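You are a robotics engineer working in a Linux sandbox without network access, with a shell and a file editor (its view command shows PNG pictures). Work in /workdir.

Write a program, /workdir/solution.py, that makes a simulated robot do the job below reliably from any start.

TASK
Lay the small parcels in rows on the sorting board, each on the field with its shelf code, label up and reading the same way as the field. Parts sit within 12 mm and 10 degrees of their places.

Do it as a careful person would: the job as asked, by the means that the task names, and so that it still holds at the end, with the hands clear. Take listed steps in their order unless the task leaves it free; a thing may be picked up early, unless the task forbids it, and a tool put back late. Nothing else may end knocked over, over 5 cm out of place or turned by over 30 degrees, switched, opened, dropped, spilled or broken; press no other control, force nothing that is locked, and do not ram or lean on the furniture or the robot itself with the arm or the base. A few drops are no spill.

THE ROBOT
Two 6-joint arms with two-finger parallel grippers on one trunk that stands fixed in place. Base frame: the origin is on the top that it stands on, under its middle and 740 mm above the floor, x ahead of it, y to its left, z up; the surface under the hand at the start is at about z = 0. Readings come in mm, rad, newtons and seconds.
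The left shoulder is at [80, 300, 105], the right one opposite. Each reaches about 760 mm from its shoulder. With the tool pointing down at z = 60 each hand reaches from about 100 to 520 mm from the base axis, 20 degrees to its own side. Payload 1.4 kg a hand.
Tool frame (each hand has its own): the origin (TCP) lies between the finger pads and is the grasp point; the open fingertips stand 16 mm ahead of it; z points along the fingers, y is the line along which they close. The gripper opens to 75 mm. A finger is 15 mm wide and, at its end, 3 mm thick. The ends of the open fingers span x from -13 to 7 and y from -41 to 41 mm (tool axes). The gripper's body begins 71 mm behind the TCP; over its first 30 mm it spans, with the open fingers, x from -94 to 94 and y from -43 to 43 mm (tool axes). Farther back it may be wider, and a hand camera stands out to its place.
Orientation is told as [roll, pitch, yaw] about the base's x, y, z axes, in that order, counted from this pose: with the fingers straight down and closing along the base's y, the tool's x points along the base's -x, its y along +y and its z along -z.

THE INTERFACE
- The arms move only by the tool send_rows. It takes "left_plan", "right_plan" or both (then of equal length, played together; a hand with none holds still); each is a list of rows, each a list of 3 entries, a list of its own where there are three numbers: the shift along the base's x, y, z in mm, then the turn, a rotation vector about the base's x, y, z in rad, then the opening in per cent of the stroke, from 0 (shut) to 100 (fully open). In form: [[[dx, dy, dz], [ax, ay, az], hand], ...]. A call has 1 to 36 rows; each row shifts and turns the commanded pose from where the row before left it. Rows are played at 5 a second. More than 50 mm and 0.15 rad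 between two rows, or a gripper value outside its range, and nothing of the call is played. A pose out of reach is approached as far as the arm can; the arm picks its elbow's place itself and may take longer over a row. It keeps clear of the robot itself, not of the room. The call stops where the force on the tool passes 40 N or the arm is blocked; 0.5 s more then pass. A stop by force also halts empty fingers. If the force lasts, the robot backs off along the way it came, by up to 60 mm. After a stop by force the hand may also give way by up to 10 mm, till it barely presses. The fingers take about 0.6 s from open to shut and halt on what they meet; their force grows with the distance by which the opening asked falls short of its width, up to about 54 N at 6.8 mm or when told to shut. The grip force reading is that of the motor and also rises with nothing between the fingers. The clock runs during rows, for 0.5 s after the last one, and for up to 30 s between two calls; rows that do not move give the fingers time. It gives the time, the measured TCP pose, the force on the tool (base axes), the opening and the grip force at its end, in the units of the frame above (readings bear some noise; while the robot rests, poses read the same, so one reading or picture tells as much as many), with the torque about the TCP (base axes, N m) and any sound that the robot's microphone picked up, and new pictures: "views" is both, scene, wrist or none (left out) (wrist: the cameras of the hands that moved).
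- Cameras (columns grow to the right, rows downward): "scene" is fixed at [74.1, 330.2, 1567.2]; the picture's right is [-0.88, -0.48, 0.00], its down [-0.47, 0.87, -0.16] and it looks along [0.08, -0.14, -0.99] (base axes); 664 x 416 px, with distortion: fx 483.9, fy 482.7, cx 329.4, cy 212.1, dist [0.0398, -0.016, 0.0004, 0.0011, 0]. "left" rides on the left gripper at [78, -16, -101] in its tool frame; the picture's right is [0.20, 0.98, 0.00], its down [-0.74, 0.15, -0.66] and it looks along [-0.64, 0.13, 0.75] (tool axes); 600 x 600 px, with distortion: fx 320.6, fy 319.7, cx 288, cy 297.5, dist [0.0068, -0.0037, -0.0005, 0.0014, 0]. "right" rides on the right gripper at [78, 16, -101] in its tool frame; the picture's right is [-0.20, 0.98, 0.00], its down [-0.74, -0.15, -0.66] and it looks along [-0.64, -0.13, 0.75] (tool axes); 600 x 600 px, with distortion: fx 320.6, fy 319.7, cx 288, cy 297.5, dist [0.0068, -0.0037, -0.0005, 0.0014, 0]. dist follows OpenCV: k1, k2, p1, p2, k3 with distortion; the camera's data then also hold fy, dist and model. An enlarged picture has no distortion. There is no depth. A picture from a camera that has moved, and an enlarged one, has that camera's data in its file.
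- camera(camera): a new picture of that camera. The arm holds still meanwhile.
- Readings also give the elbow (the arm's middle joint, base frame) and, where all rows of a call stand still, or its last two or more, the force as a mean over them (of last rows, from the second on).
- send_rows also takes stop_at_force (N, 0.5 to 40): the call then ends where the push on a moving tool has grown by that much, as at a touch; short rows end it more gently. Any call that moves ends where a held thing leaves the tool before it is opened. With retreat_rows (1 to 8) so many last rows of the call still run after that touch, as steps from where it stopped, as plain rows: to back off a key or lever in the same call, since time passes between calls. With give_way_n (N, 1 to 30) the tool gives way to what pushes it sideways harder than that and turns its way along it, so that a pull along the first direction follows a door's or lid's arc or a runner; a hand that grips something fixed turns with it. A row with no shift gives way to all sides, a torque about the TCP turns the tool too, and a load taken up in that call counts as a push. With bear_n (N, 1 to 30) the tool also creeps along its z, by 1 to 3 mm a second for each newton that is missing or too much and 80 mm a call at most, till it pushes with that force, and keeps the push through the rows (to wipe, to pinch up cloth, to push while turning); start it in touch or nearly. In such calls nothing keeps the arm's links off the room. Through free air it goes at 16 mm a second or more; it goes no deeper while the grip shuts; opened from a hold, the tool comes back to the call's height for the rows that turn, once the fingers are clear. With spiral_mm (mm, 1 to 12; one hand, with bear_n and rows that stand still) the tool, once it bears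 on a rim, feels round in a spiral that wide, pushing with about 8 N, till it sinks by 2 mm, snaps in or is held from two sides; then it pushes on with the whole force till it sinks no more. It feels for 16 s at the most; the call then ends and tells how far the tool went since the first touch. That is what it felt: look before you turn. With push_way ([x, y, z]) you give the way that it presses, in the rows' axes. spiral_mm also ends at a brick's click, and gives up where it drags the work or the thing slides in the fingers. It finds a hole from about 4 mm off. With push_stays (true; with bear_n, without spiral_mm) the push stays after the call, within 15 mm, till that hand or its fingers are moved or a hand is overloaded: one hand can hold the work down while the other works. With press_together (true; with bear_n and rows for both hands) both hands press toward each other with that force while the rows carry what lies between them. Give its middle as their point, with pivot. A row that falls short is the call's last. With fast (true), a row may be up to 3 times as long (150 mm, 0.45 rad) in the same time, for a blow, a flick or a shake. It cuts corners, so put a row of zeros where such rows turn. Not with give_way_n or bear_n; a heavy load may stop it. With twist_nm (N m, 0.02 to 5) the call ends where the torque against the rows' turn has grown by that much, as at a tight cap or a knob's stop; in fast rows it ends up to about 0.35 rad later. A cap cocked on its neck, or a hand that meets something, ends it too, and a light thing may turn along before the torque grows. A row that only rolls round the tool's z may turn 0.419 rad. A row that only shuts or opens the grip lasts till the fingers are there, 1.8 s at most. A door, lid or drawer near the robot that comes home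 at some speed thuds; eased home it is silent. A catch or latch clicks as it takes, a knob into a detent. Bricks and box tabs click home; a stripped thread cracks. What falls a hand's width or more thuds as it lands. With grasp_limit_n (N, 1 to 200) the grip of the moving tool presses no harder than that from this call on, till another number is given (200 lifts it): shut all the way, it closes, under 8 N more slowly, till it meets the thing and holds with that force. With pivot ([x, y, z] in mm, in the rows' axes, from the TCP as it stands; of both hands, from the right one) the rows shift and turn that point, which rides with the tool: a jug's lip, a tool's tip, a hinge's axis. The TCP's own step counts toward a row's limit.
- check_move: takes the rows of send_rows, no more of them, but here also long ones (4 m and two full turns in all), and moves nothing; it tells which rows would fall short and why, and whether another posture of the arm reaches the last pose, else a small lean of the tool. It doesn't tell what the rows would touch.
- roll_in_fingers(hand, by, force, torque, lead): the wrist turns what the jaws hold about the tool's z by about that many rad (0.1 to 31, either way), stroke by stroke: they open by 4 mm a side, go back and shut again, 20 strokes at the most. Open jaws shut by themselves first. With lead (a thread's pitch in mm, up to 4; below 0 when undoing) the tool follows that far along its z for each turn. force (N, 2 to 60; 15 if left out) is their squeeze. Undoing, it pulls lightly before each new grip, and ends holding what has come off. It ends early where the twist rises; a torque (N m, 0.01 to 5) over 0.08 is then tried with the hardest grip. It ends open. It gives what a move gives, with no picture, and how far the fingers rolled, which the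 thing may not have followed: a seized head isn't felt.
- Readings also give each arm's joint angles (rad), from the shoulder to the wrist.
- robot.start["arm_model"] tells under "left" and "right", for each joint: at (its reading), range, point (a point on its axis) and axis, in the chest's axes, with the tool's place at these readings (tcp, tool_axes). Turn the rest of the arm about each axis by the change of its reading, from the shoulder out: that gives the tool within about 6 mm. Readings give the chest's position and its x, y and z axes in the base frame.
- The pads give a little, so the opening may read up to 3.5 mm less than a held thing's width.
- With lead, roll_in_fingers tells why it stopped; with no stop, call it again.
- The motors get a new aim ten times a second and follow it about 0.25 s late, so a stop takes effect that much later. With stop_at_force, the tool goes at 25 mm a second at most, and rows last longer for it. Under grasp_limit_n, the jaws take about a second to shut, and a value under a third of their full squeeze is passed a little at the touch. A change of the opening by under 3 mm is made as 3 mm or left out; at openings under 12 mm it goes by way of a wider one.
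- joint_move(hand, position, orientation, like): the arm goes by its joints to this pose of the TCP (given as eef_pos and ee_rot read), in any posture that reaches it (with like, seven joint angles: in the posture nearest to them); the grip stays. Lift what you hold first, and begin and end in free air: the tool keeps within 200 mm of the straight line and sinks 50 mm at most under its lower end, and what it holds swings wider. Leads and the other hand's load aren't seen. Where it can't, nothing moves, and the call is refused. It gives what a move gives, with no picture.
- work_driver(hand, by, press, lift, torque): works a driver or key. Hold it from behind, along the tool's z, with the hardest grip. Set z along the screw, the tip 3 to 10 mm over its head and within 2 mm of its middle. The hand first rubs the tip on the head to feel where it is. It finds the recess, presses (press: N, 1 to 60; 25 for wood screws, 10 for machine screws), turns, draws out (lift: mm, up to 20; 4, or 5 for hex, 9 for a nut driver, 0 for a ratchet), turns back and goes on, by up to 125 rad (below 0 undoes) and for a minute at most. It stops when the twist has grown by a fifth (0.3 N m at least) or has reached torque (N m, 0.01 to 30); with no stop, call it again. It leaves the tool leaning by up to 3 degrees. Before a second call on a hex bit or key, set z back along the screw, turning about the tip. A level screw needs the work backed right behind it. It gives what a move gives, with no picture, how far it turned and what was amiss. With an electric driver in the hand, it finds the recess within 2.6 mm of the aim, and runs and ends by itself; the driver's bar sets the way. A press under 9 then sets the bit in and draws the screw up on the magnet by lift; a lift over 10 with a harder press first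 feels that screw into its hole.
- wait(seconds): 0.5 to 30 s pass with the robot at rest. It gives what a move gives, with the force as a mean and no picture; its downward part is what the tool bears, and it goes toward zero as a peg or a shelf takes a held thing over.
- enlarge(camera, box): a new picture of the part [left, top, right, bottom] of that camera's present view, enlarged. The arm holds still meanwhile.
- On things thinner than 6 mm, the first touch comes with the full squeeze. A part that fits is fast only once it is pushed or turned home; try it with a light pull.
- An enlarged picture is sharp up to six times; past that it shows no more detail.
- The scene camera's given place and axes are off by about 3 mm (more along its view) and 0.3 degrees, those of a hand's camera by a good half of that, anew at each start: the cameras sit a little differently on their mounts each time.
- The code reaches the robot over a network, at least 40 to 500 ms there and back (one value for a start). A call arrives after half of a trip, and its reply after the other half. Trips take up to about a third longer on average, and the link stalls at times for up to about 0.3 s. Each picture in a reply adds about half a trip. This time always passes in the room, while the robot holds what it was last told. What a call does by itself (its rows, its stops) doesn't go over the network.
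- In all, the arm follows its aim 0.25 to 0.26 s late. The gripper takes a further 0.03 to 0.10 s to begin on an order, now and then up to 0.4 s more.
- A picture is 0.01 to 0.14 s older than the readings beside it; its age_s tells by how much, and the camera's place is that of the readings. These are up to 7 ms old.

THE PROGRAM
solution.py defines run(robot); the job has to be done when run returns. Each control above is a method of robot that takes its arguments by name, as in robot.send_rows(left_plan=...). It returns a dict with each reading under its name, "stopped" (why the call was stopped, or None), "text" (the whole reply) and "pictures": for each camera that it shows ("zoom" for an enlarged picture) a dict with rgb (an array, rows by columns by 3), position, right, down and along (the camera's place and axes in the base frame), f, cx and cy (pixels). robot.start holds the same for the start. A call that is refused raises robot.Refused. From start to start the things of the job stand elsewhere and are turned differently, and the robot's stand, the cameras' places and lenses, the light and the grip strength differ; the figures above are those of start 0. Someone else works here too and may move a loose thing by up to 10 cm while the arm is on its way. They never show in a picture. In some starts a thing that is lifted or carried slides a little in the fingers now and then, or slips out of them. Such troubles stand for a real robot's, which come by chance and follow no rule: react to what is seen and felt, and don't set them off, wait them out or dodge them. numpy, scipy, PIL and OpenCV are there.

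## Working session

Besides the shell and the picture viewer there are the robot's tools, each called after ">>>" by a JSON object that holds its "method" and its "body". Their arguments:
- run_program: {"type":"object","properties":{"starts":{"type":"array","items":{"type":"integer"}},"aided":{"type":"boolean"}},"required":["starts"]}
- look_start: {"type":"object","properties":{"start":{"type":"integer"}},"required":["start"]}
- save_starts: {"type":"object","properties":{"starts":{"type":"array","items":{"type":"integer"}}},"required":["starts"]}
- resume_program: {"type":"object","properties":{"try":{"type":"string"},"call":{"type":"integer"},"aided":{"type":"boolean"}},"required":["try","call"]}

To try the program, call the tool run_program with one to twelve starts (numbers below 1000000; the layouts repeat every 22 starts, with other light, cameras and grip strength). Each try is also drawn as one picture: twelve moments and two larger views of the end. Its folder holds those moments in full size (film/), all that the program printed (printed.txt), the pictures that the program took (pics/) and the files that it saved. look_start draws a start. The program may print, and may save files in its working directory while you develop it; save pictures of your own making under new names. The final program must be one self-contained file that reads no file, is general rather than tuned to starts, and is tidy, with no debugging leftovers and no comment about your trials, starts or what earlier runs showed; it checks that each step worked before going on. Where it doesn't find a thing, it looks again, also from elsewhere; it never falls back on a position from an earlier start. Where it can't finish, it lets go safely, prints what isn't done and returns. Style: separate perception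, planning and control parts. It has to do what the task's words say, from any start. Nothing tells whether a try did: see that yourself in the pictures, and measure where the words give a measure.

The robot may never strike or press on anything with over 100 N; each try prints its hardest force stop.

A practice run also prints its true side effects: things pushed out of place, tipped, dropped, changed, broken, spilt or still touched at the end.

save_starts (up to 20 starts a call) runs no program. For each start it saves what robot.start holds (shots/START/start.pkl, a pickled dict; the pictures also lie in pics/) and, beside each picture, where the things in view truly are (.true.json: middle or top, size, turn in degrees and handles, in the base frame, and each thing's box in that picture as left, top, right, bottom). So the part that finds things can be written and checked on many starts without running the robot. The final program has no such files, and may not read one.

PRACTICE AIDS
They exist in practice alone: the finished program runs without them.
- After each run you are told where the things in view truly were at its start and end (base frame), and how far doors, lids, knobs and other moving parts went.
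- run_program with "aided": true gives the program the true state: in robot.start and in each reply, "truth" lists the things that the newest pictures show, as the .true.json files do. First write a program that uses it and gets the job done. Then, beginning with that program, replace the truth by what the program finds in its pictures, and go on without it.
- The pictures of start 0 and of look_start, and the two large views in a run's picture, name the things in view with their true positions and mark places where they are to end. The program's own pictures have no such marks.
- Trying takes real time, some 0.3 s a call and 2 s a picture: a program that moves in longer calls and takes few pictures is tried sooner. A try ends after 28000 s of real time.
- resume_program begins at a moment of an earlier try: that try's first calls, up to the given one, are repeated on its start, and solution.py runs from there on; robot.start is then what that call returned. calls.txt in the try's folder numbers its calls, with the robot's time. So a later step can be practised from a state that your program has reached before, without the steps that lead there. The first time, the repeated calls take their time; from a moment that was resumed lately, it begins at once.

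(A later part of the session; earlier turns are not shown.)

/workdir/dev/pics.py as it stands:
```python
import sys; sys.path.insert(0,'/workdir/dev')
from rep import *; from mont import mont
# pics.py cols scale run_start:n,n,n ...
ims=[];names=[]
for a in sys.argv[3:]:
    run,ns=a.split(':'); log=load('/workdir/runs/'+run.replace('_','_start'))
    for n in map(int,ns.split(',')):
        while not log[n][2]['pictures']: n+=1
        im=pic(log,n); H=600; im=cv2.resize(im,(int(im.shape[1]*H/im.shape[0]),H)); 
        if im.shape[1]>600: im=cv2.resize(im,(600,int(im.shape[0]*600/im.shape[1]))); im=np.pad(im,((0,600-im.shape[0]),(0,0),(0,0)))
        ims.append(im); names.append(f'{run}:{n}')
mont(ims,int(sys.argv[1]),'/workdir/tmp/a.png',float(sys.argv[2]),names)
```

>>> {"method": "run_program", "body": {"starts": [98,99,100,101,102,103,104,106,107,108,109,110], "aided": true}}

```text
start 98: the program ran to its end; ended at 632 s after 306 calls; force stops 0; side effects: none; picture: runs/021_start98/film.png
truly, at the start (base frame, mm): small parcel middle [415.0, 107.0, 25.0], turned -77.0 degrees; small parcel middle [203.0, -607.0, 21.0], turned 87.0 degrees; small parcel middle [356.0, 306.0, 27.0], turned -33.0 degrees; small parcel middle [376.0, -438.0, 27.0], turned -86.0 degrees; small parcel middle [425.0, 197.0, 23.0], turned -98.0 degrees; small parcel middle [396.0, -547.0, 20.0], turned 92.0 degrees; small parcel middle [213.0, 205.0, 17.0], turned 78.0 degrees; small parcel middle [156.0, 103.0, 27.0], turned 0.0 degrees; small parcel middle [434.0, -669.0, 19.0], turned -5.0 degrees; small parcel middle [258.0, -434.0, 24.0], turned -96.0 degrees; small parcel middle [254.0, 323.0, 16.0], turned 21.0 degrees; small parcel middle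 [145.0, -496.0, 22.0], turned 84.0 degrees; star plate middle [275.0, 695.0, 11.0], turned 90.0 degrees
truly, at the end (base frame, mm): small parcel middle [235.0, -348.0, 30.0], turned 90.0 degrees; small parcel middle [235.0, -275.0, 26.0], turned 90.0 degrees; small parcel middle [236.0, -206.0, 32.0], turned 90.0 degrees; small parcel middle [234.0, -135.0, 23.0], turned 90.0 degrees; small parcel middle [235.0, -65.0, 28.0], turned 90.0 degrees; small parcel middle [235.0, 8.0, 25.0], turned 89.0 degrees; small parcel middle [378.0, -349.0, 22.0], turned 90.0 degrees; small parcel middle [378.0, -276.0, 28.0], turned 90.0 degrees; small parcel middle [374.0, -205.0, 24.0], turned 91.0 degrees; small parcel middle [377.0, -136.0, 29.0], turned 91.0 degrees; small parcel middle [377.0, -63.0, 21.0], turned 90.0 degrees; small parcel middle [370.0, 7.0, 27.0], turned 90.0 degrees; star plate middle [275.0, 695.0, 11.0], turned 90.0 degrees
Every parcel lies on its field.

start 99: the program ran to its end; ended at 811 s after 391 calls; force stops 0; side effects: none; picture: runs/021_start99/film.png
truly, at the start (base frame, mm): small parcel middle [395.0, 107.0, 25.0], turned 110.0 degrees; small parcel middle [289.0, -716.0, 21.0], turned 88.0 degrees; small parcel middle [184.0, 221.0, 27.0], turned -178.0 degrees; small parcel middle [357.0, -436.0, 27.0], turned -104.0 degrees; small parcel middle [384.0, 239.0, 23.0], turned -59.0 degrees; small parcel middle [346.0, -572.0, 20.0], turned -97.0 degrees; small parcel middle [208.0, 348.0, 17.0], turned -42.0 degrees; small parcel middle [121.0, 81.0, 27.0], turned 42.0 degrees; small parcel middle [427.0, -694.0, 19.0], turned 139.0 degrees; small parcel middle [184.0, -439.0, 24.0], turned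 -95.0 degrees; small parcel middle [389.0, 348.0, 16.0], turned -74.0 degrees; small parcel middle [223.0, -552.0, 22.0], turned -145.0 degrees; star plate middle [275.0, 695.0, 11.0], turned 90.0 degrees
truly, at the end (base frame, mm): small parcel middle [236.0, -348.0, 30.0], turned 90.0 degrees; small parcel middle [237.0, -275.0, 26.0], turned 90.0 degrees; small parcel middle [237.0, -205.0, 32.0], turned 89.0 degrees; small parcel middle [237.0, -134.0, 23.0], turned 90.0 degrees; small parcel middle [236.0, -62.0, 28.0], turned 90.0 degrees; small parcel middle [236.0, 11.0, 25.0], turned 90.0 degrees; small parcel middle [376.0, -348.0, 22.0], turned 90.0 degrees; small parcel middle [375.0, -277.0, 28.0], turned 90.0 degrees; small parcel middle [374.0, -205.0, 24.0], turned 90.0 degrees; small parcel middle [375.0, -134.0, 29.0], turned 90.0 degrees; small parcel middle [379.0, -63.0, 21.0], turned 89.0 degrees; small parcel middle [376.0, 10.0, 27.0], turned 90.0 degrees; star plate middle [275.0, 695.0, 11.0], turned 90.0 degrees
Looking again: the right arm didn't get through (stopped in row 6 (right hand): the held thing left the tool; the commanded pose is now the measured one).
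Looking again: the right arm didn't get through (stopped in row 5 (right hand): the held thing left the tool; the commanded pose is now the measured one).
Every parcel lies on its field.

start 100: the program ran to its end; ended at 619 s after 318 calls; force stops 0; side effects: none; picture: runs/021_start100/film.png
truly, at the start (base frame, mm): small parcel middle [422.0, 533.0, 25.0], turned -25.0 degrees; small parcel middle [202.0, -275.0, 21.0], turned -151.0 degrees; small parcel middle [139.0, 629.0, 27.0], turned 25.0 degrees; small parcel middle [425.0, -44.0, 27.0], turned -81.0 degrees; small parcel middle [343.0, 725.0, 23.0], turned -7.0 degrees; small parcel middle [293.0, -136.0, 20.0], turned 82.0 degrees; small parcel middle [312.0, 546.0, 17.0], turned -154.0 degrees; small parcel middle [136.0, 477.0, 27.0], turned 86.0 degrees; small parcel middle [277.0, -58.0, 19.0], turned 88.0 degrees; small parcel middle [112.0, -8.0, 24.0], turned -88.0 degrees; small parcel middle [444.0, 763.0, 16.0], turned -77.0 degrees; small parcel middle [155.0, -137.0, 22.0], turned -117.0 degrees
truly, at the end (base frame, mm): small parcel middle [233.0, 52.0, 30.0], turned 90.0 degrees; small parcel middle [235.0, 124.0, 26.0], turned 90.0 degrees; small parcel middle [236.0, 197.0, 32.0], turned 90.0 degrees; small parcel middle [236.0, 264.0, 23.0], turned 90.0 degrees; small parcel middle [237.0, 338.0, 28.0], turned 90.0 degrees; small parcel middle [235.0, 409.0, 25.0], turned 90.0 degrees; small parcel middle [377.0, 51.0, 22.0], turned 90.0 degrees; small parcel middle [376.0, 122.0, 28.0], turned 90.0 degrees; small parcel middle [376.0, 194.0, 24.0], turned 90.0 degrees; small parcel middle [378.0, 268.0, 29.0], turned 91.0 degrees; small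 parcel middle [376.0, 337.0, 21.0], turned 90.0 degrees; small parcel middle [374.0, 406.0, 27.0], turned 90.0 degrees
Every parcel lies on its field.

start 101: the program ran to its end; ended at 640 s after 330 calls; force stops 0; side effects: none; picture: runs/021_start101/film.png
truly, at the start (base frame, mm): small parcel middle [422.0, 106.0, 25.0], turned 84.0 degrees; small parcel middle [265.0, -630.0, 21.0], turned 100.0 degrees; small parcel middle [211.0, 311.0, 27.0], turned 170.0 degrees; small parcel middle [275.0, -440.0, 27.0], turned -135.0 degrees; small parcel middle [330.0, 358.0, 23.0], turned -69.0 degrees; small parcel middle [428.0, -519.0, 20.0], turned 100.0 degrees; small parcel middle [141.0, 133.0, 17.0], turned 140.0 degrees; small parcel middle [265.0, 100.0, 27.0], turned 66.0 degrees; small parcel middle [396.0, -599.0, 19.0], turned 93.0 degrees; small parcel middle [94.0, -471.0, 24.0], turned 115.0 degrees; small parcel middle [393.0, 229.0, 16.0], turned -53.0 degrees; small parcel middle [386.0, -707.0, 22.0], turned 137.0 degrees
truly, at the end (base frame, mm): small parcel middle [237.0, -349.0, 30.0], turned 90.0 degrees; small parcel middle [237.0, -276.0, 26.0], turned 91.0 degrees; small parcel middle [237.0, -206.0, 32.0], turned 90.0 degrees; small parcel middle [236.0, -133.0, 23.0], turned 90.0 degrees; small parcel middle [235.0, -63.0, 28.0], turned 90.0 degrees; small parcel middle [233.0, 8.0, 25.0], turned 90.0 degrees; small parcel middle [379.0, -349.0, 22.0], turned 90.0 degrees; small parcel middle [378.0, -277.0, 28.0], turned 90.0 degrees; small parcel middle [376.0, -205.0, 24.0], turned 90.0 degrees; small parcel middle [378.0, -135.0, 29.0], turned 90.0 degrees; small parcel middle [378.0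, -63.0, 21.0], turned 90.0 degrees; small parcel middle [377.0, 8.0, 27.0], turned 90.0 degrees
Looking again: a parcel has moved from under the hand.
Every parcel lies on its field.

start 102: the program ran to its end; ended at 674 s after 323 calls; force stops 0; side effects: none; picture: runs/021_start102/film.png
truly, at the start (base frame, mm): small parcel middle [381.0, 397.0, 25.0], turned 96.0 degrees; small parcel middle [200.0, -278.0, 21.0], turned -119.0 degrees; small parcel middle [66.0, 618.0, 27.0], turned -80.0 degrees; small parcel middle [278.0, -114.0, 27.0], turned -40.0 degrees; small parcel middle [393.0, 511.0, 23.0], turned -110.0 degrees; small parcel middle [414.0, -177.0, 20.0], turned -35.0 degrees; small parcel middle [151.0, 476.0, 17.0], turned -123.0 degrees; small parcel middle [227.0, 381.0, 27.0], turned 0.0 degrees; small parcel middle [373.0, -387.0, 19.0], turned -95.0 degrees; small parcel middle [231.0, -186.0, 24.0], turned -91.0 degrees; small parcel middle [384.0, 615.0, 16.0], turned -116.0 degrees; small parcel middle [248.0, -417.0, 22.0], turned -85.0 degrees
truly, at the end (base frame, mm): small parcel middle [235.0, -47.0, 30.0], turned 90.0 degrees; small parcel middle [236.0, 24.0, 26.0], turned 90.0 degrees; small parcel middle [234.0, 93.0, 32.0], turned 90.0 degrees; small parcel middle [237.0, 163.0, 23.0], turned 90.0 degrees; small parcel middle [235.0, 238.0, 28.0], turned 90.0 degrees; small parcel middle [232.0, 309.0, 25.0], turned 91.0 degrees; small parcel middle [374.0, -51.0, 22.0], turned 90.0 degrees; small parcel middle [376.0, 23.0, 28.0], turned 90.0 degrees; small parcel middle [377.0, 95.0, 24.0], turned 91.0 degrees; small parcel middle [376.0, 165.0, 29.0], turned 90.0 degrees; small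 parcel middle [377.0, 235.0, 21.0], turned 90.0 degrees; small parcel middle [375.0, 311.0, 27.0], turned 90.0 degrees
Looking again: a parcel has moved from under the hand.
Every parcel lies on its field.

start 103: the program ran to its end; ended at 706 s after 356 calls; force stops 0; side effects: none; picture: runs/021_start103/film.png
truly, at the start (base frame, mm): small parcel middle [415.0, 309.0, 25.0], turned 97.0 degrees; small parcel middle [426.0, -508.0, 21.0], turned -7.0 degrees; small parcel middle [205.0, 532.0, 27.0], turned -34.0 degrees; small parcel middle [379.0, -228.0, 27.0], turned -83.0 degrees; small parcel middle [375.0, 393.0, 23.0], turned -103.0 degrees; small parcel middle [247.0, -333.0, 20.0], turned -103.0 degrees; small parcel middle [208.0, 371.0, 17.0], turned 68.0 degrees; small parcel middle [306.0, -452.0, 19.0], turned 123.0 degrees; small parcel middle [441.0, -324.0, 24.0], turned 0.0 degrees; small parcel middle [365.0, 533.0, 16.0], turned -92.0 degrees; small parcel middle [197.0, -488.0, 22.0], turned -180.0 degrees
truly, at the end (base frame, mm): small parcel middle [236.0, -149.0, 30.0], turned 90.0 degrees; small parcel middle [235.0, -74.0, 26.0], turned 90.0 degrees; small parcel middle [237.0, -7.0, 32.0], turned 90.0 degrees; small parcel middle [238.0, 66.0, 23.0], turned 89.0 degrees; small parcel middle [234.0, 138.0, 28.0], turned 90.0 degrees; small parcel middle [236.0, 207.0, 25.0], turned 90.0 degrees; small parcel middle [376.0, -149.0, 22.0], turned 90.0 degrees; small parcel middle [374.0, -78.0, 28.0], turned 90.0 degrees; small parcel middle [376.0, -5.0, 24.0], turned 90.0 degrees; small parcel middle [373.0, 65.0, 29.0], turned 91.0 degrees; small parcel middle [375.0, 137.0, 21.0],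 turned 90.0 degrees; small parcel middle [372.0, 210.0, 27.0], turned 91.0 degrees
Every parcel lies on its field.

start 104: the program ran to its end; ended at 840 s after 382 calls; force stops 0; side effects: none; picture: runs/021_start104/film.png
truly, at the start (base frame, mm): small parcel middle [414.0, 206.0, 25.0], turned 110.0 degrees; small parcel middle [232.0, -563.0, 21.0], turned 149.0 degrees; small parcel middle [240.0, 425.0, 27.0], turned 92.0 degrees; small parcel middle [341.0, -319.0, 27.0], turned -180.0 degrees; small parcel middle [405.0, 300.0, 23.0], turned 98.0 degrees; small parcel middle [394.0, -422.0, 20.0], turned -79.0 degrees; small parcel middle [273.0, 333.0, 17.0], turned 108.0 degrees; small parcel middle [200.0, 204.0, 27.0], turned 97.0 degrees; small parcel middle [369.0, -535.0, 19.0], turned -154.0 degrees; small parcel middle [207.0, -356.0, 24.0], turned -88.0 degrees; small parcel middle [425.0, 435.0, 16.0], turned -48.0 degrees; small parcel middle [219.0, -442.0, 22.0], turned 74.0 degrees
truly, at the end (base frame, mm): small parcel middle [235.0, -248.0, 30.0], turned 89.0 degrees; small parcel middle [235.0, -177.0, 26.0], turned 90.0 degrees; small parcel middle [233.0, -106.0, 32.0], turned 90.0 degrees; small parcel middle [236.0, -36.0, 23.0], turned 90.0 degrees; small parcel middle [235.0, 37.0, 28.0], turned 90.0 degrees; small parcel middle [237.0, 107.0, 25.0], turned 90.0 degrees; small parcel middle [378.0, -248.0, 22.0], turned 90.0 degrees; small parcel middle [377.0, -177.0, 28.0], turned 90.0 degrees; small parcel middle [375.0, -107.0, 24.0], turned 90.0 degrees; small parcel middle [376.0, -34.0, 29.0], turned 90.0 degrees; small parcel middle [377.0, 36.0, 21.0], turned 90.0 degrees;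 small parcel middle [376.0, 109.0, 27.0], turned 90.0 degrees; star plate middle [275.0, 795.0, 11.0], turned 90.0 degrees
Looking again: a parcel has moved from under the hand.
Looking again: the right arm didn't get through (stopped in row 5 (right hand): the held thing left the tool; the commanded pose is now the measured one).
Looking again: the left arm didn't get through (stopped in row 5 (left hand): the held thing left the tool; the commanded pose is now the measured one).
Every parcel lies on its field.

start 106: the program ran to its end; ended at 1898 s after 907 calls; force stops 0; side effects: none; picture: runs/021_start106/film.png
truly, at the start (base frame, mm): small parcel middle [372.0, 134.0, 25.0], turned 95.0 degrees; small parcel middle [178.0, -559.0, 21.0], turned 106.0 degrees; small parcel middle [167.0, 334.0, 27.0], turned -78.0 degrees; small parcel middle [407.0, -413.0, 27.0], turned -180.0 degrees; small parcel middle [406.0, 241.0, 23.0], turned -128.0 degrees; small parcel middle [320.0, -535.0, 20.0], turned -34.0 degrees; small parcel middle [269.0, 292.0, 17.0], turned 160.0 degrees; small parcel middle [190.0, 149.0, 27.0], turned -42.0 degrees; small parcel middle [294.0, -408.0, 19.0], turned 2.0 degrees; small parcel middle [204.0, -427.0, 24.0], turned 20.0 degrees; small parcel middle [401.0, 367.0, 16.0], turned 128.0 degrees; small parcel middle [359.0, -654.0, 22.0], turned -114.0 degrees
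truly, at the end (base frame, mm): small parcel middle [235.0, -299.0, 30.0], turned 90.0 degrees; small parcel middle [235.0, -227.0, 26.0], turned 91.0 degrees; small parcel middle [235.0, -157.0, 32.0], turned 90.0 degrees; small parcel middle [235.0, -84.0, 23.0], turned 90.0 degrees; small parcel middle [235.0, -14.0, 28.0], turned 90.0 degrees; small parcel middle [235.0, 57.0, 25.0], turned 90.0 degrees; small parcel middle [377.0, -300.0, 22.0], turned 90.0 degrees; small parcel middle [375.0, -227.0, 28.0], turned 90.0 degrees; small parcel middle [376.0, -155.0, 24.0], turned 90.0 degrees; small parcel middle [376.0, -86.0, 29.0], turned 90.0 degrees; small parcel middle [376.0, -14.0, 21.0], turned 89.0 degrees; small parcel middle [374.0, 58.0, 27.0], turned 90.0 degrees; star plate middle [275.0, 745.0, 11.0], turned 90.0 degrees; trolley wheel middle [215.0, 885.0, 14.0], turned 90.0 degrees
Looking again: the left arm didn't get through (stopped in row 4 (left hand): the held thing left the tool; the commanded pose is now the measured one).
Looking again: the left arm didn't get through (stopped in row 7 (left hand): the held thing left the tool; the commanded pose is now the measured one).
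Every parcel lies on its field.

start 107: the program ran to its end; ended at 759 s after 324 calls; force stops 0; side effects: none; picture: runs/021_start107/film.png
truly, at the start (base frame, mm): small parcel middle [372.0, 455.0, 25.0], turned 98.0 degrees; small parcel middle [262.0, -369.0, 21.0], turned 151.0 degrees; small parcel middle [430.0, 620.0, 27.0], turned -100.0 degrees; small parcel middle [315.0, -138.0, 27.0], turned -86.0 degrees; small parcel middle [305.0, 562.0, 23.0], turned 94.0 degrees; small parcel middle [402.0, -268.0, 20.0], turned 94.0 degrees; small parcel middle [118.0, 668.0, 17.0], turned 94.0 degrees; small parcel middle [199.0, 396.0, 27.0], turned 90.0 degrees; small parcel middle [401.0, -358.0, 19.0], turned -100.0 degrees; small parcel middle [142.0, -146.0, 24.0], turned -110.0 degrees; small parcel middle [170.0, 512.0, 16.0], turned -107.0 degrees; small parcel middle [266.0, -259.0, 22.0], turned -95.0 degrees; star plate middle [275.0, 995.0, 11.0], turned 90.0 degrees
truly, at the end (base frame, mm): small parcel middle [235.0, -47.0, 30.0], turned 91.0 degrees; small parcel middle [236.0, 24.0, 26.0], turned 90.0 degrees; small parcel middle [233.0, 95.0, 32.0], turned 90.0 degrees; small parcel middle [237.0, 165.0, 23.0], turned 90.0 degrees; small parcel middle [236.0, 237.0, 28.0], turned 90.0 degrees; small parcel middle [235.0, 308.0, 25.0], turned 90.0 degrees; small parcel middle [377.0, -47.0, 22.0], turned 90.0 degrees; small parcel middle [378.0, 24.0, 28.0], turned 90.0 degrees; small parcel middle [377.0, 95.0, 24.0], turned 90.0 degrees; small parcel middle [376.0, 166.0, 29.0], turned 90.0 degrees; small parcel middle [376.0, 236.0, 21.0], turned 89.0 degrees; small parcel middle [376.0, 309.0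, 27.0], turned 90.0 degrees
Every parcel lies on its field.

start 108: the program ran to its end; ended at 619 s after 316 calls; force stops 0; side effects: none; picture: runs/021_start108/film.png
truly, at the start (base frame, mm): small parcel middle [423.0, 92.0, 25.0], turned -73.0 degrees; small parcel middle [336.0, -720.0, 21.0], turned 95.0 degrees; small parcel middle [242.0, 258.0, 27.0], turned 82.0 degrees; small parcel middle [348.0, -431.0, 27.0], turned -141.0 degrees; small parcel middle [378.0, 184.0, 23.0], turned -76.0 degrees; small parcel middle [458.0, -621.0, 20.0], turned -12.0 degrees; small parcel middle [245.0, 188.0, 17.0], turned 92.0 degrees; small parcel middle [211.0, 96.0, 27.0], turned -178.0 degrees; small parcel middle [339.0, -606.0, 19.0], turned 101.0 degrees; small parcel middle [363.0, -521.0, 24.0], turned 86.0 degrees; small parcel middle [412.0, 290.0, 16.0], turned -104.0 degrees; small parcel middle [102.0, -491.0, 22.0], turned 29.0 degrees; star plate middle [275.0, 695.0, 11.0], turned 90.0 degrees
truly, at the end (base frame, mm): small parcel middle [235.0, -347.0, 30.0], turned 90.0 degrees; small parcel middle [237.0, -277.0, 26.0], turned 90.0 degrees; small parcel middle [236.0, -204.0, 32.0], turned 89.0 degrees; small parcel middle [235.0, -135.0, 23.0], turned 90.0 degrees; small parcel middle [236.0, -64.0, 28.0], turned 90.0 degrees; small parcel middle [235.0, 8.0, 25.0], turned 91.0 degrees; small parcel middle [376.0, -347.0, 22.0], turned 90.0 degrees; small parcel middle [377.0, -276.0, 28.0], turned 89.0 degrees; small parcel middle [376.0, -206.0, 24.0], turned 90.0 degrees; small parcel middle [378.0, -135.0, 29.0], turned 90.0 degrees; small parcel middle [377.0, -65.0, 21.0], turned 90.0 degrees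; small parcel middle [378.0, 7.0, 27.0], turned 91.0 degrees; star plate middle [275.0, 695.0, 11.0], turned 90.0 degrees; trolley wheel middle [215.0, 835.0, 14.0], turned 90.0 degrees
Looking again: a parcel has moved from under the hand.
Every parcel lies on its field.

start 109: the program ran to its end; ended at 662 s after 307 calls; force stops 0; side effects: none; picture: runs/021_start109/film.png
truly, at the start (base frame, mm): small parcel middle [384.0, 364.0, 25.0], turned -122.0 degrees; small parcel middle [233.0, -708.0, 21.0], turned 112.0 degrees; small parcel middle [198.0, 198.0, 27.0], turned 153.0 degrees; small parcel middle [398.0, -422.0, 27.0], turned -180.0 degrees; small parcel middle [441.0, 108.0, 23.0], turned -119.0 degrees; small parcel middle [376.0, -529.0, 20.0], turned 102.0 degrees; small parcel middle [289.0, 232.0, 17.0], turned -170.0 degrees; small parcel middle [268.0, 93.0, 27.0], turned 0.0 degrees; small parcel middle [373.0, -663.0, 19.0], turned -110.0 degrees; small parcel middle [204.0, -441.0, 24.0], turned -77.0 degrees; small parcel middle [423.0, 233.0, 16.0], turned 173.0 degrees; small parcel middle [143.0, -549.0, 22.0], turned -42.0 degrees; star plate middle [275.0, 695.0, 11.0], turned 90.0 degrees
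truly, at the end (base frame, mm): small parcel middle [236.0, -347.0, 30.0], turned 90.0 degrees; small parcel middle [237.0, -275.0, 26.0], turned 90.0 degrees; small parcel middle [237.0, -202.0, 32.0], turned 90.0 degrees; small parcel middle [234.0, -135.0, 23.0], turned 90.0 degrees; small parcel middle [235.0, -65.0, 28.0], turned 90.0 degrees; small parcel middle [235.0, 12.0, 25.0], turned 90.0 degrees; small parcel middle [374.0, -346.0, 22.0], turned 91.0 degrees; small parcel middle [376.0, -277.0, 28.0], turned 90.0 degrees; small parcel middle [374.0, -207.0, 24.0], turned 90.0 degrees; small parcel middle [374.0, -135.0, 29.0], turned 91.0 degrees; small parcel middle [376.0, -63.0, 21.0], turned 90.0 degrees; small parcel middle [375.0, 8.0, 27.0], turned 90.0 degrees; star plate middle [275.0, 695.0, 11.0], turned 90.0 degrees; trolley wheel middle [215.0, 835.0, 14.0], turned 90.0 degrees
Every parcel lies on its field.

start 110: the program ran to its end; ended at 633 s after 310 calls; force stops 0; side effects: none; picture: runs/021_start110/film.png
truly, at the start (base frame, mm): small parcel middle [418.0, 399.0, 25.0], turned -62.0 degrees; small parcel middle [217.0, -368.0, 21.0], turned 7.0 degrees; small parcel middle [426.0, 589.0, 27.0], turned 100.0 degrees; small parcel middle [352.0, -149.0, 27.0], turned -180.0 degrees; small parcel middle [395.0, 488.0, 23.0], turned -87.0 degrees; small parcel middle [436.0, -230.0, 20.0], turned 88.0 degrees; small parcel middle [174.0, 495.0, 17.0], turned -82.0 degrees; small parcel middle [261.0, 386.0, 27.0], turned 0.0 degrees; small parcel middle [356.0, -363.0, 19.0], turned 129.0 degrees; small parcel middle [118.0, -107.0, 24.0], turned -69.0 degrees; small parcel middle [216.0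, 611.0, 16.0], turned -144.0 degrees; small parcel middle [202.0, -235.0, 22.0], turned -116.0 degrees
truly, at the end (base frame, mm): small parcel middle [235.0, -48.0, 30.0], turned 90.0 degrees; small parcel middle [233.0, 21.0, 26.0], turned 90.0 degrees; small parcel middle [235.0, 93.0, 32.0], turned 90.0 degrees; small parcel middle [235.0, 165.0, 23.0], turned 90.0 degrees; small parcel middle [237.0, 237.0, 28.0], turned 90.0 degrees; small parcel middle [238.0, 309.0, 25.0], turned 89.0 degrees; small parcel middle [378.0, -48.0, 22.0], turned 90.0 degrees; small parcel middle [376.0, 22.0, 28.0], turned 90.0 degrees; small parcel middle [374.0, 94.0, 24.0], turned 90.0 degrees; small parcel middle [375.0, 165.0, 29.0], turned 89.0 degrees; small parcel middle [375.0, 235.0, 21.0], turned 90.0 degrees; small parcel middle [378.0, 308.0, 27.0], turned 90.0 degrees
Every parcel lies on its field.
```

```bash
cd /workdir && python3 dev/health.py 021
```

```text
98 moves 18 held 18 most [('None', 2)] touch [] nudge [] 
     []
99 moves 22 held 22 most [('8-1', 3)] touch [] nudge [] 
     ['[59] the right DROP', '[161] the right DROP']
100 moves 19 held 19 most [('None', 3)] touch [] nudge [] 
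     []
101 moves 19 held 18 most [('11-5', 3)] touch [] nudge [] 
     ['[227] a parcel has moved from under the hand']
102 moves 19 held 17 most [('None', 3)] touch [] nudge [] 
     ['[72] a parcel has moved from under the hand']
103 moves 21 held 20 most [('None', 3)] touch [] nudge [] 
     []
104 moves 22 held 21 most [('11-4', 3)] touch [] nudge [] 
     ['[53] a parcel has moved from under the hand', '[152] the right DROP', '[191] the left DROP']
106 moves 58 held 56 most [('None', 40)] touch [] nudge ['43:8-4:53'] 
     ['[68] the left DROP', '[245] the left DROP']
107 moves 19 held 18 most [('None', 3)] touch [] nudge [] 
     []
108 moves 18 held 17 most [('8-1', 3)] touch [] nudge [] 
     ['[131] a parcel has moved from under the hand']
109 moves 17 held 17 most [('None', 2)] touch [] nudge [] 
     []
110 moves 19 held 18 most [('None', 3)] touch [] nudge [] 
     []
```

```bash
cd /workdir && grep "MOVE None\|SETBACK\|examine None\|print share\|  held \|INSPECT" runs/021_start106/trace.txt | sed 's/ grasp.*//; s/\[(3.*\])//; s/print share \(......\).*/ps \1/' | cut -c1-140 | head -60
```

```text
[12] INSPECT None (162.4,331.7,53.8 y102.0 t0.0) sideways 
[16]   ps 0.0293
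[16]   examine None -> ('(163.6,331.4,54.1 y103.1 t0.0)', [49.2, 92.2, 54.1], False) true 8-3 [167.0, 334.0, 27.0] y-78.0 t0
[16]   print share 0.0
[16] MOVE None tip left tip from (163.6,331.4,54.1 y103.1 t0.0) to (339.6,5.4,53.3 y-45.0 t60.2)
[23]   examine None -> ('(163.0,330.7,54.1 y-77.9 t0.0)', [44.4, 86.2, 54.1], [(28, '8-3'), (24, '11-3')]) true 8-3 [167.0, 334.0, 27.0] y-7
[25]   examine None -> ('(162.9,330.0,54.9 y-77.8 t0.0)', [44.1, 85.8, 54.9], [(28, '8-3'), (24, '11-3')]) true 8-3 [167.0, 334.0, 27.0] y-7
[25] INSPECT None (184.8,148.1,53.1 y88.8 t0.0) sideways 
[27]   print share 0.0
[27]   examine None -> ('(186.1,147.7,54.2 y89.2 t0.0)', [49.6, 107.2, 54.2], False) true 11-2 [190.0, 149.0, 27.0] y-42.0 t90
[27]   print share 0.0
[27] MOVE None tip left tip from (186.1,147.7,54.2 y-90.8 t0.0) to (310.0,-62.4,53.5 y-90.0 t60.2)
[29]   print share 0.0
[29]   examine None -> ('(186.2,146.9,54.0 y-89.1 t0.0)', [47.8, 107.4, 54.0], False) true 11-2 [190.0, 149.0, 27.0] y-42.0 t90
[32]   held (-0.9,0.0,-13.4 y-90.0 t0.1) [ 45.  107.4  54. ] tip to (310.0,-62.1,52.6 y-90.0 t60.2)
[39] INSPECT None (310.9,-71.1,50.0 y-90.0 t0.0) top 
[41]   examine None -> ('(310.1,-61.3,50.0 y87.3 t0.0)', [54.7, 109.0, 45.0], [(43, '11-2'), (35, '11-1')]) true 11-2 [314.0, -60.0, 28.0] y
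[41] INSPECT None (407.4,-413.5,49.9 y109.1 t0.0) sideways 
[44]   print share 0.0
[44]   examine None -> ('(410.4,-469.9,50.2 y111.3 t0.0)', [37.8, 102.0, 50.2], False) true 8-4 [413.0, -466.0, 27.0] y110.0 t90
[44]   ps 0.0919
[44] MOVE None tip right tip from (410.4,-469.9,50.2 y111.3 t0.0) to (310.0,-184.0,46.4 y90.0 t60.2)
[46]   print share 0.0
[46]   examine None -> ('(412.1,-465.4,51.0 y112.5 t0.0)', [37.9, 103.7, 51.0], False) true 8-4 [413.0, -466.0, 27.0] y110.0 t90
[49]   held (-0.7,0.0,-13.0 y90.0 t0.0) [ 35.9 103.7  51. ] tip to (310.0,-184.3,46.8 y90.0 t60.2)
[57] INSPECT None (307.8,-173.3,40.9 y90.1 t0.0) top 
[59]   examine None -> ('(305.8,-178.0,40.9 y82.5 t0.0)', [55.5, 102.6, 35.9], [(45, '8-4'), (37, '11-4')]) true 8-4 [309.0, -177.0, 23.0] y
[67]   held (0.8,0.0,-8.1 y90.0 t0.1) [48.1 99.1 32. ] rest to (275.0,35.0,37.0 y90.0 t0.0)
[68] SETBACK the left arm didn't get through (stopped in row 4 (left hand): the held thing left the tool; the commanded pose is now the meas
[89]   held (-0.2,0.0,-14.8 y90.0 t0.4) [ 52.2 111.9  49.4] rest to (310.0,35.0,54.9 y90.0 t0.0)
[105]   held (0.4,0.0,-15.7 y90.0 t0.4) [ 52.2 111.9  49.7] place to (233.3,-298.5,54.9 y90.2 t0.0)
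[119]   held (-1.0,0.0,-10.4 y-90.0 t10.0) [ 47.1 103.   42.7] rest to (275.0,35.0,48.6 y0.0 t0.0)
[135]   held (1.3,0.0,-15.5 y90.0 t0.4) [ 47.1 103.   41.7] place to (372.1,56.4,46.4 y90.2 t0.0)
[151]   held (-0.8,0.0,-15.0 y90.0 t0.0) [51.8 92.4 40.4] place to (232.2,56.0,46.9 y90.2 t0.0)
[168]   held (0.5,0.0,-9.6 y-90.0 t0.1) [48.1 99.1 32.6] rest to (240.0,140.0,31.9 y-90.0 t0.0)
[186]   held (1.2,0.0,-11.0 y90.0 t0.2) [48.1 99.1 32.9] place to (373.2,-298.1,38.1 y90.2 t0.0)
[194] INSPECT 11-3 (290.6,-408.1,42.0 y2.6 t0.0) top 
[196] INSPECT 8-2 (176.3,-560.9,42.0 y106.6 t0.0) top 
[198] INSPECT 11-4 (202.4,-429.3,42.0 y20.4 t0.0) top 
[200] INSPECT 8-5 (403.1,241.6,42.0 y-127.4 t0.0) top 
[203] INSPECT 11-5 (391.8,359.9,42.0 y128.3 t0.0) top 
[212]   held (-1.5,0.0,-9.2 y90.0 t10.4) [ 54.2 109.4  44.9] clear to (275.0,175.0,45.6 y90.0 t0.0)
[228]   held (0.7,0.0,-12.6 y90.0 t0.2) [ 53.9 102.8  36.4] place to (232.6,-85.8,41.3 y90.2 t0.0)
[244]   held (34.9,0.0,-0.0 y-90.0 t20.5) [46.1 85.8 55.1] place to (232.9,-156.7,59.9 y90.2 t0.0)
[245] SETBACK the left arm didn't get through (stopped in row 7 (left hand): the held thing left the tool; the commanded pose is now the mea
[258] INSPECT None (223.4,344.9,54.6 y-163.0 t0.0) sideways 
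[260]   print share 0.0
[260]   examine None -> ('(235.2,341.3,55.2 y-161.6 t0.0)', [61.1, 59.6, 55.2], False) true 8-3 [220.0, 337.0, 44.0] y-72.0 t90
[260]   ps 0.0089
[260] MOVE None tip left tip from (235.2,341.3,55.2 y18.4 t0.0) to (345.0,-131.4,56.7 y-90.0 t63.9)
[262]   print share 0.0
[262]   examine None -> ('(208.6,344.5,56.9 y19.7 t0.0)', [62.4, 65.5, 56.9], False) true 8-3 [220.0, 337.0, 44.0] y-72.0 t90
[265]   held (0.5,0.0,-14.1 y-90.0 t0.2) [53.9 65.5 56.9] tip to (345.0,-131.3,58.2 y-90.0 t63.7)
[272] INSPECT None (344.1,-140.9,58.9 y-90.2 t0.0) top 
[274]   ps 0.0044
[274]   examine None -> ('(339.9,-189.2,60.8 y-64.3 t0.0)', [59.2, 68.8, 55.8], False) true 8-3 [352.0, -172.0, 49.0] y-167.0 t90
[274] MOVE None tip right tip from (339.9,-189.2,60.8 y-64.3 t0.0) to (374.2,-134.2,56.9 y-45.0 t62.7)
[278]   print share 0.0
[278]   examine None -> ('(359.9,-168.7,62.2 y-76.1 t0.0)', [61.7, 73.1, 57.2], False) true 8-3 [352.0, -172.0, 49.0] y-167.0 t90
[281]   held (-0.7,0.0,-13.1 y-90.0 t0.1) [53.9 73.1 57.2] tip to (374.0,-134.0,58.3 y-45.0 t63.2)
```

```bash
cd /workdir && grep "examine None" runs/021_start106/trace.txt | sed -n '9,200p' | sed "s/examine None -> //; s/([-0-9.,]* y[-0-9.]* t0.0)//; s/[('),]//g" | awk '{printf "%s %s %s %s %s z%s | ", $1,$2,$3,$4,$5,$(NF-2)}' | cut -c1-3000; echo; grep "^\[258\]     None" runs/021_start106/trace.txt; python3 dev/pics.py 4 0.55 021_106:260,262,274,278,290,294,302,306
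```

```text
[59] [55.5 102.6 35.9] [45 z23.0] | [260] [61.1 59.6 55.2] False z44.0] | [262] [62.4 65.5 56.9] False z44.0] | [274] [59.2 68.8 55.8] False z49.0] | [278] [61.7 73.1 57.2] False z49.0] | [290] [59.3 71.5 54.7] False z49.0] | [292] [62.4 75.6 56.1] False z49.0] | [294] [64.3 76.1 56.9] False z49.0] | [306] [59.5 72.6 54.9] False z49.0] | [308] [63.5 71.2 55.7] False z49.0] | [320] [57.2 70.5 55.0] False z49.0] | [322] [60.9 70.5 56.1] False z49.0] | [334] [57.8 69.9 54.8] False z49.0] | [336] [61.7 70.4 55.8] False z49.0] | [348] [57.9 70.2 55.0] False z49.0] | [350] [61.5 70.2 56.0] False z49.0] | [362] [57.6 69.8 54.8] False z49.0] | [364] [61.2 70.9 56.0] False z49.0] | [377] [58.0 70.3 54.8] False z49.0] | [379] [61.5 70.7 55.8] False z49.0] | [391] [57.9 70.3 54.8] False z49.0] | [393] [61.4 70.7 55.9] False z49.0] | [406] [57.9 69.8 54.7] False z49.0] | [408] [61.5 70.6 55.8] False z49.0] | [421] [57.5 70.3 54.7] False z49.0] | [423] [61.6 70.6 55.9] False z49.0] | [436] [57.3 70.3 55.0] False z49.0] | [438] [60.9 70.4 56.0] False z49.0] | [451] [57.8 69.8 54.7] False z49.0] | [453] [61.3 71.0 55.8] False z49.0] | [465] [58.2 69.5 55.0] False z49.0] | [467] [61.9 70.4 56.2] False z49.0] | [479] [58.2 69.9 55.0] False z49.0] | [481] [61.6 70.9 56.1] False z49.0] | [493] [57.7 69.9 54.9] False z49.0] | [495] [61.6 70.2 56.0] False z49.0] | [507] [57.6 70.1 54.8] False z49.0] | [509] [61.2 70.5 55.9] False z49.0] | [522] [57.2 70.0 55.0] False z49.0] | [524] [61.2 70.5 56.0] False z49.0] | [537] [57.4 69.9 55.0] False z49.0] | [539] [61.1 70.5 56.0] False z49.0] | [552] [57.8 70.8 54.9] False z49.0] | [554] [62.1 71.0 55.9] False z49.0] | [566] [58.6 69.8 55.0] False z49.0] | [568] [62.4 69.9 56.1] False z49.0] | [581] [57.7 70.1 55.1] False z49.0] | [583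] [61.1 70.8 56.0] False z49.0] | [595] [57.8 70.3 54.7] False z49.0] | [597] [61.5 70.6 55.8] False z49.0] | [609] [57.5 70.1 54.8] False z49.0] | [611] [61.2 70.7 56.0] False z49.0] | [624] [57.8 70.0 54.7] False z49.0] | [626] [61.7 70.3 55.7] False z49.0] | [639] [58.8 69.4 55.8] False z49.0] | [641] [62.6 69.9 56.8] False z49.0] | [653] [58.5 69.4 54.8] False z49.0] | [655] [61.8 70.6 55.9] False z49.0] | [667] [58.4 69.9 54.9] False z49.0] | [669] [62.6 70.4 56.0] False z49.0] | [681] [57.8 69.9 55.4] False z49.0] | [683] [61.3 70.4 56.4] False z49.0] | [695] [58.1 70.2 54.7] False z49.0] | [697] [61.8 70.9 55.6] False z49.0] | [710] [57.7 69.9 55.1] False z49.0] | [712] [61.2 70.3 56.1] False z49.0] | [725] [58.6 70.1 54.9] False z49.0] | [727] [61.9 70.5 55.9] False z49.0] | [740] [55.9 80.1 55.0] False z28.0] | [742] [58.0 82.6 55.9] False z28.0] | [754] [56.6 85.6 55.4] False z38.0] | [756] [57.5 86.8 55.8] False z38.0] | [768] [59.7 88.8 47.4] False z28.0] | [770] [61.6 89.1 47.8] False z28.0] | [784] [48.8 89.9 54.1] False z27.0] | [786] [46.1 85.8 55.1] [29 z27.0] | 

[258]     None (223.4,344.9,54.6 y-163.0 t0.0) [58.8 61.5 54.6]   suspected true 8-3 [220.0, 337.0, 44.0] y-72.0 t90
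```

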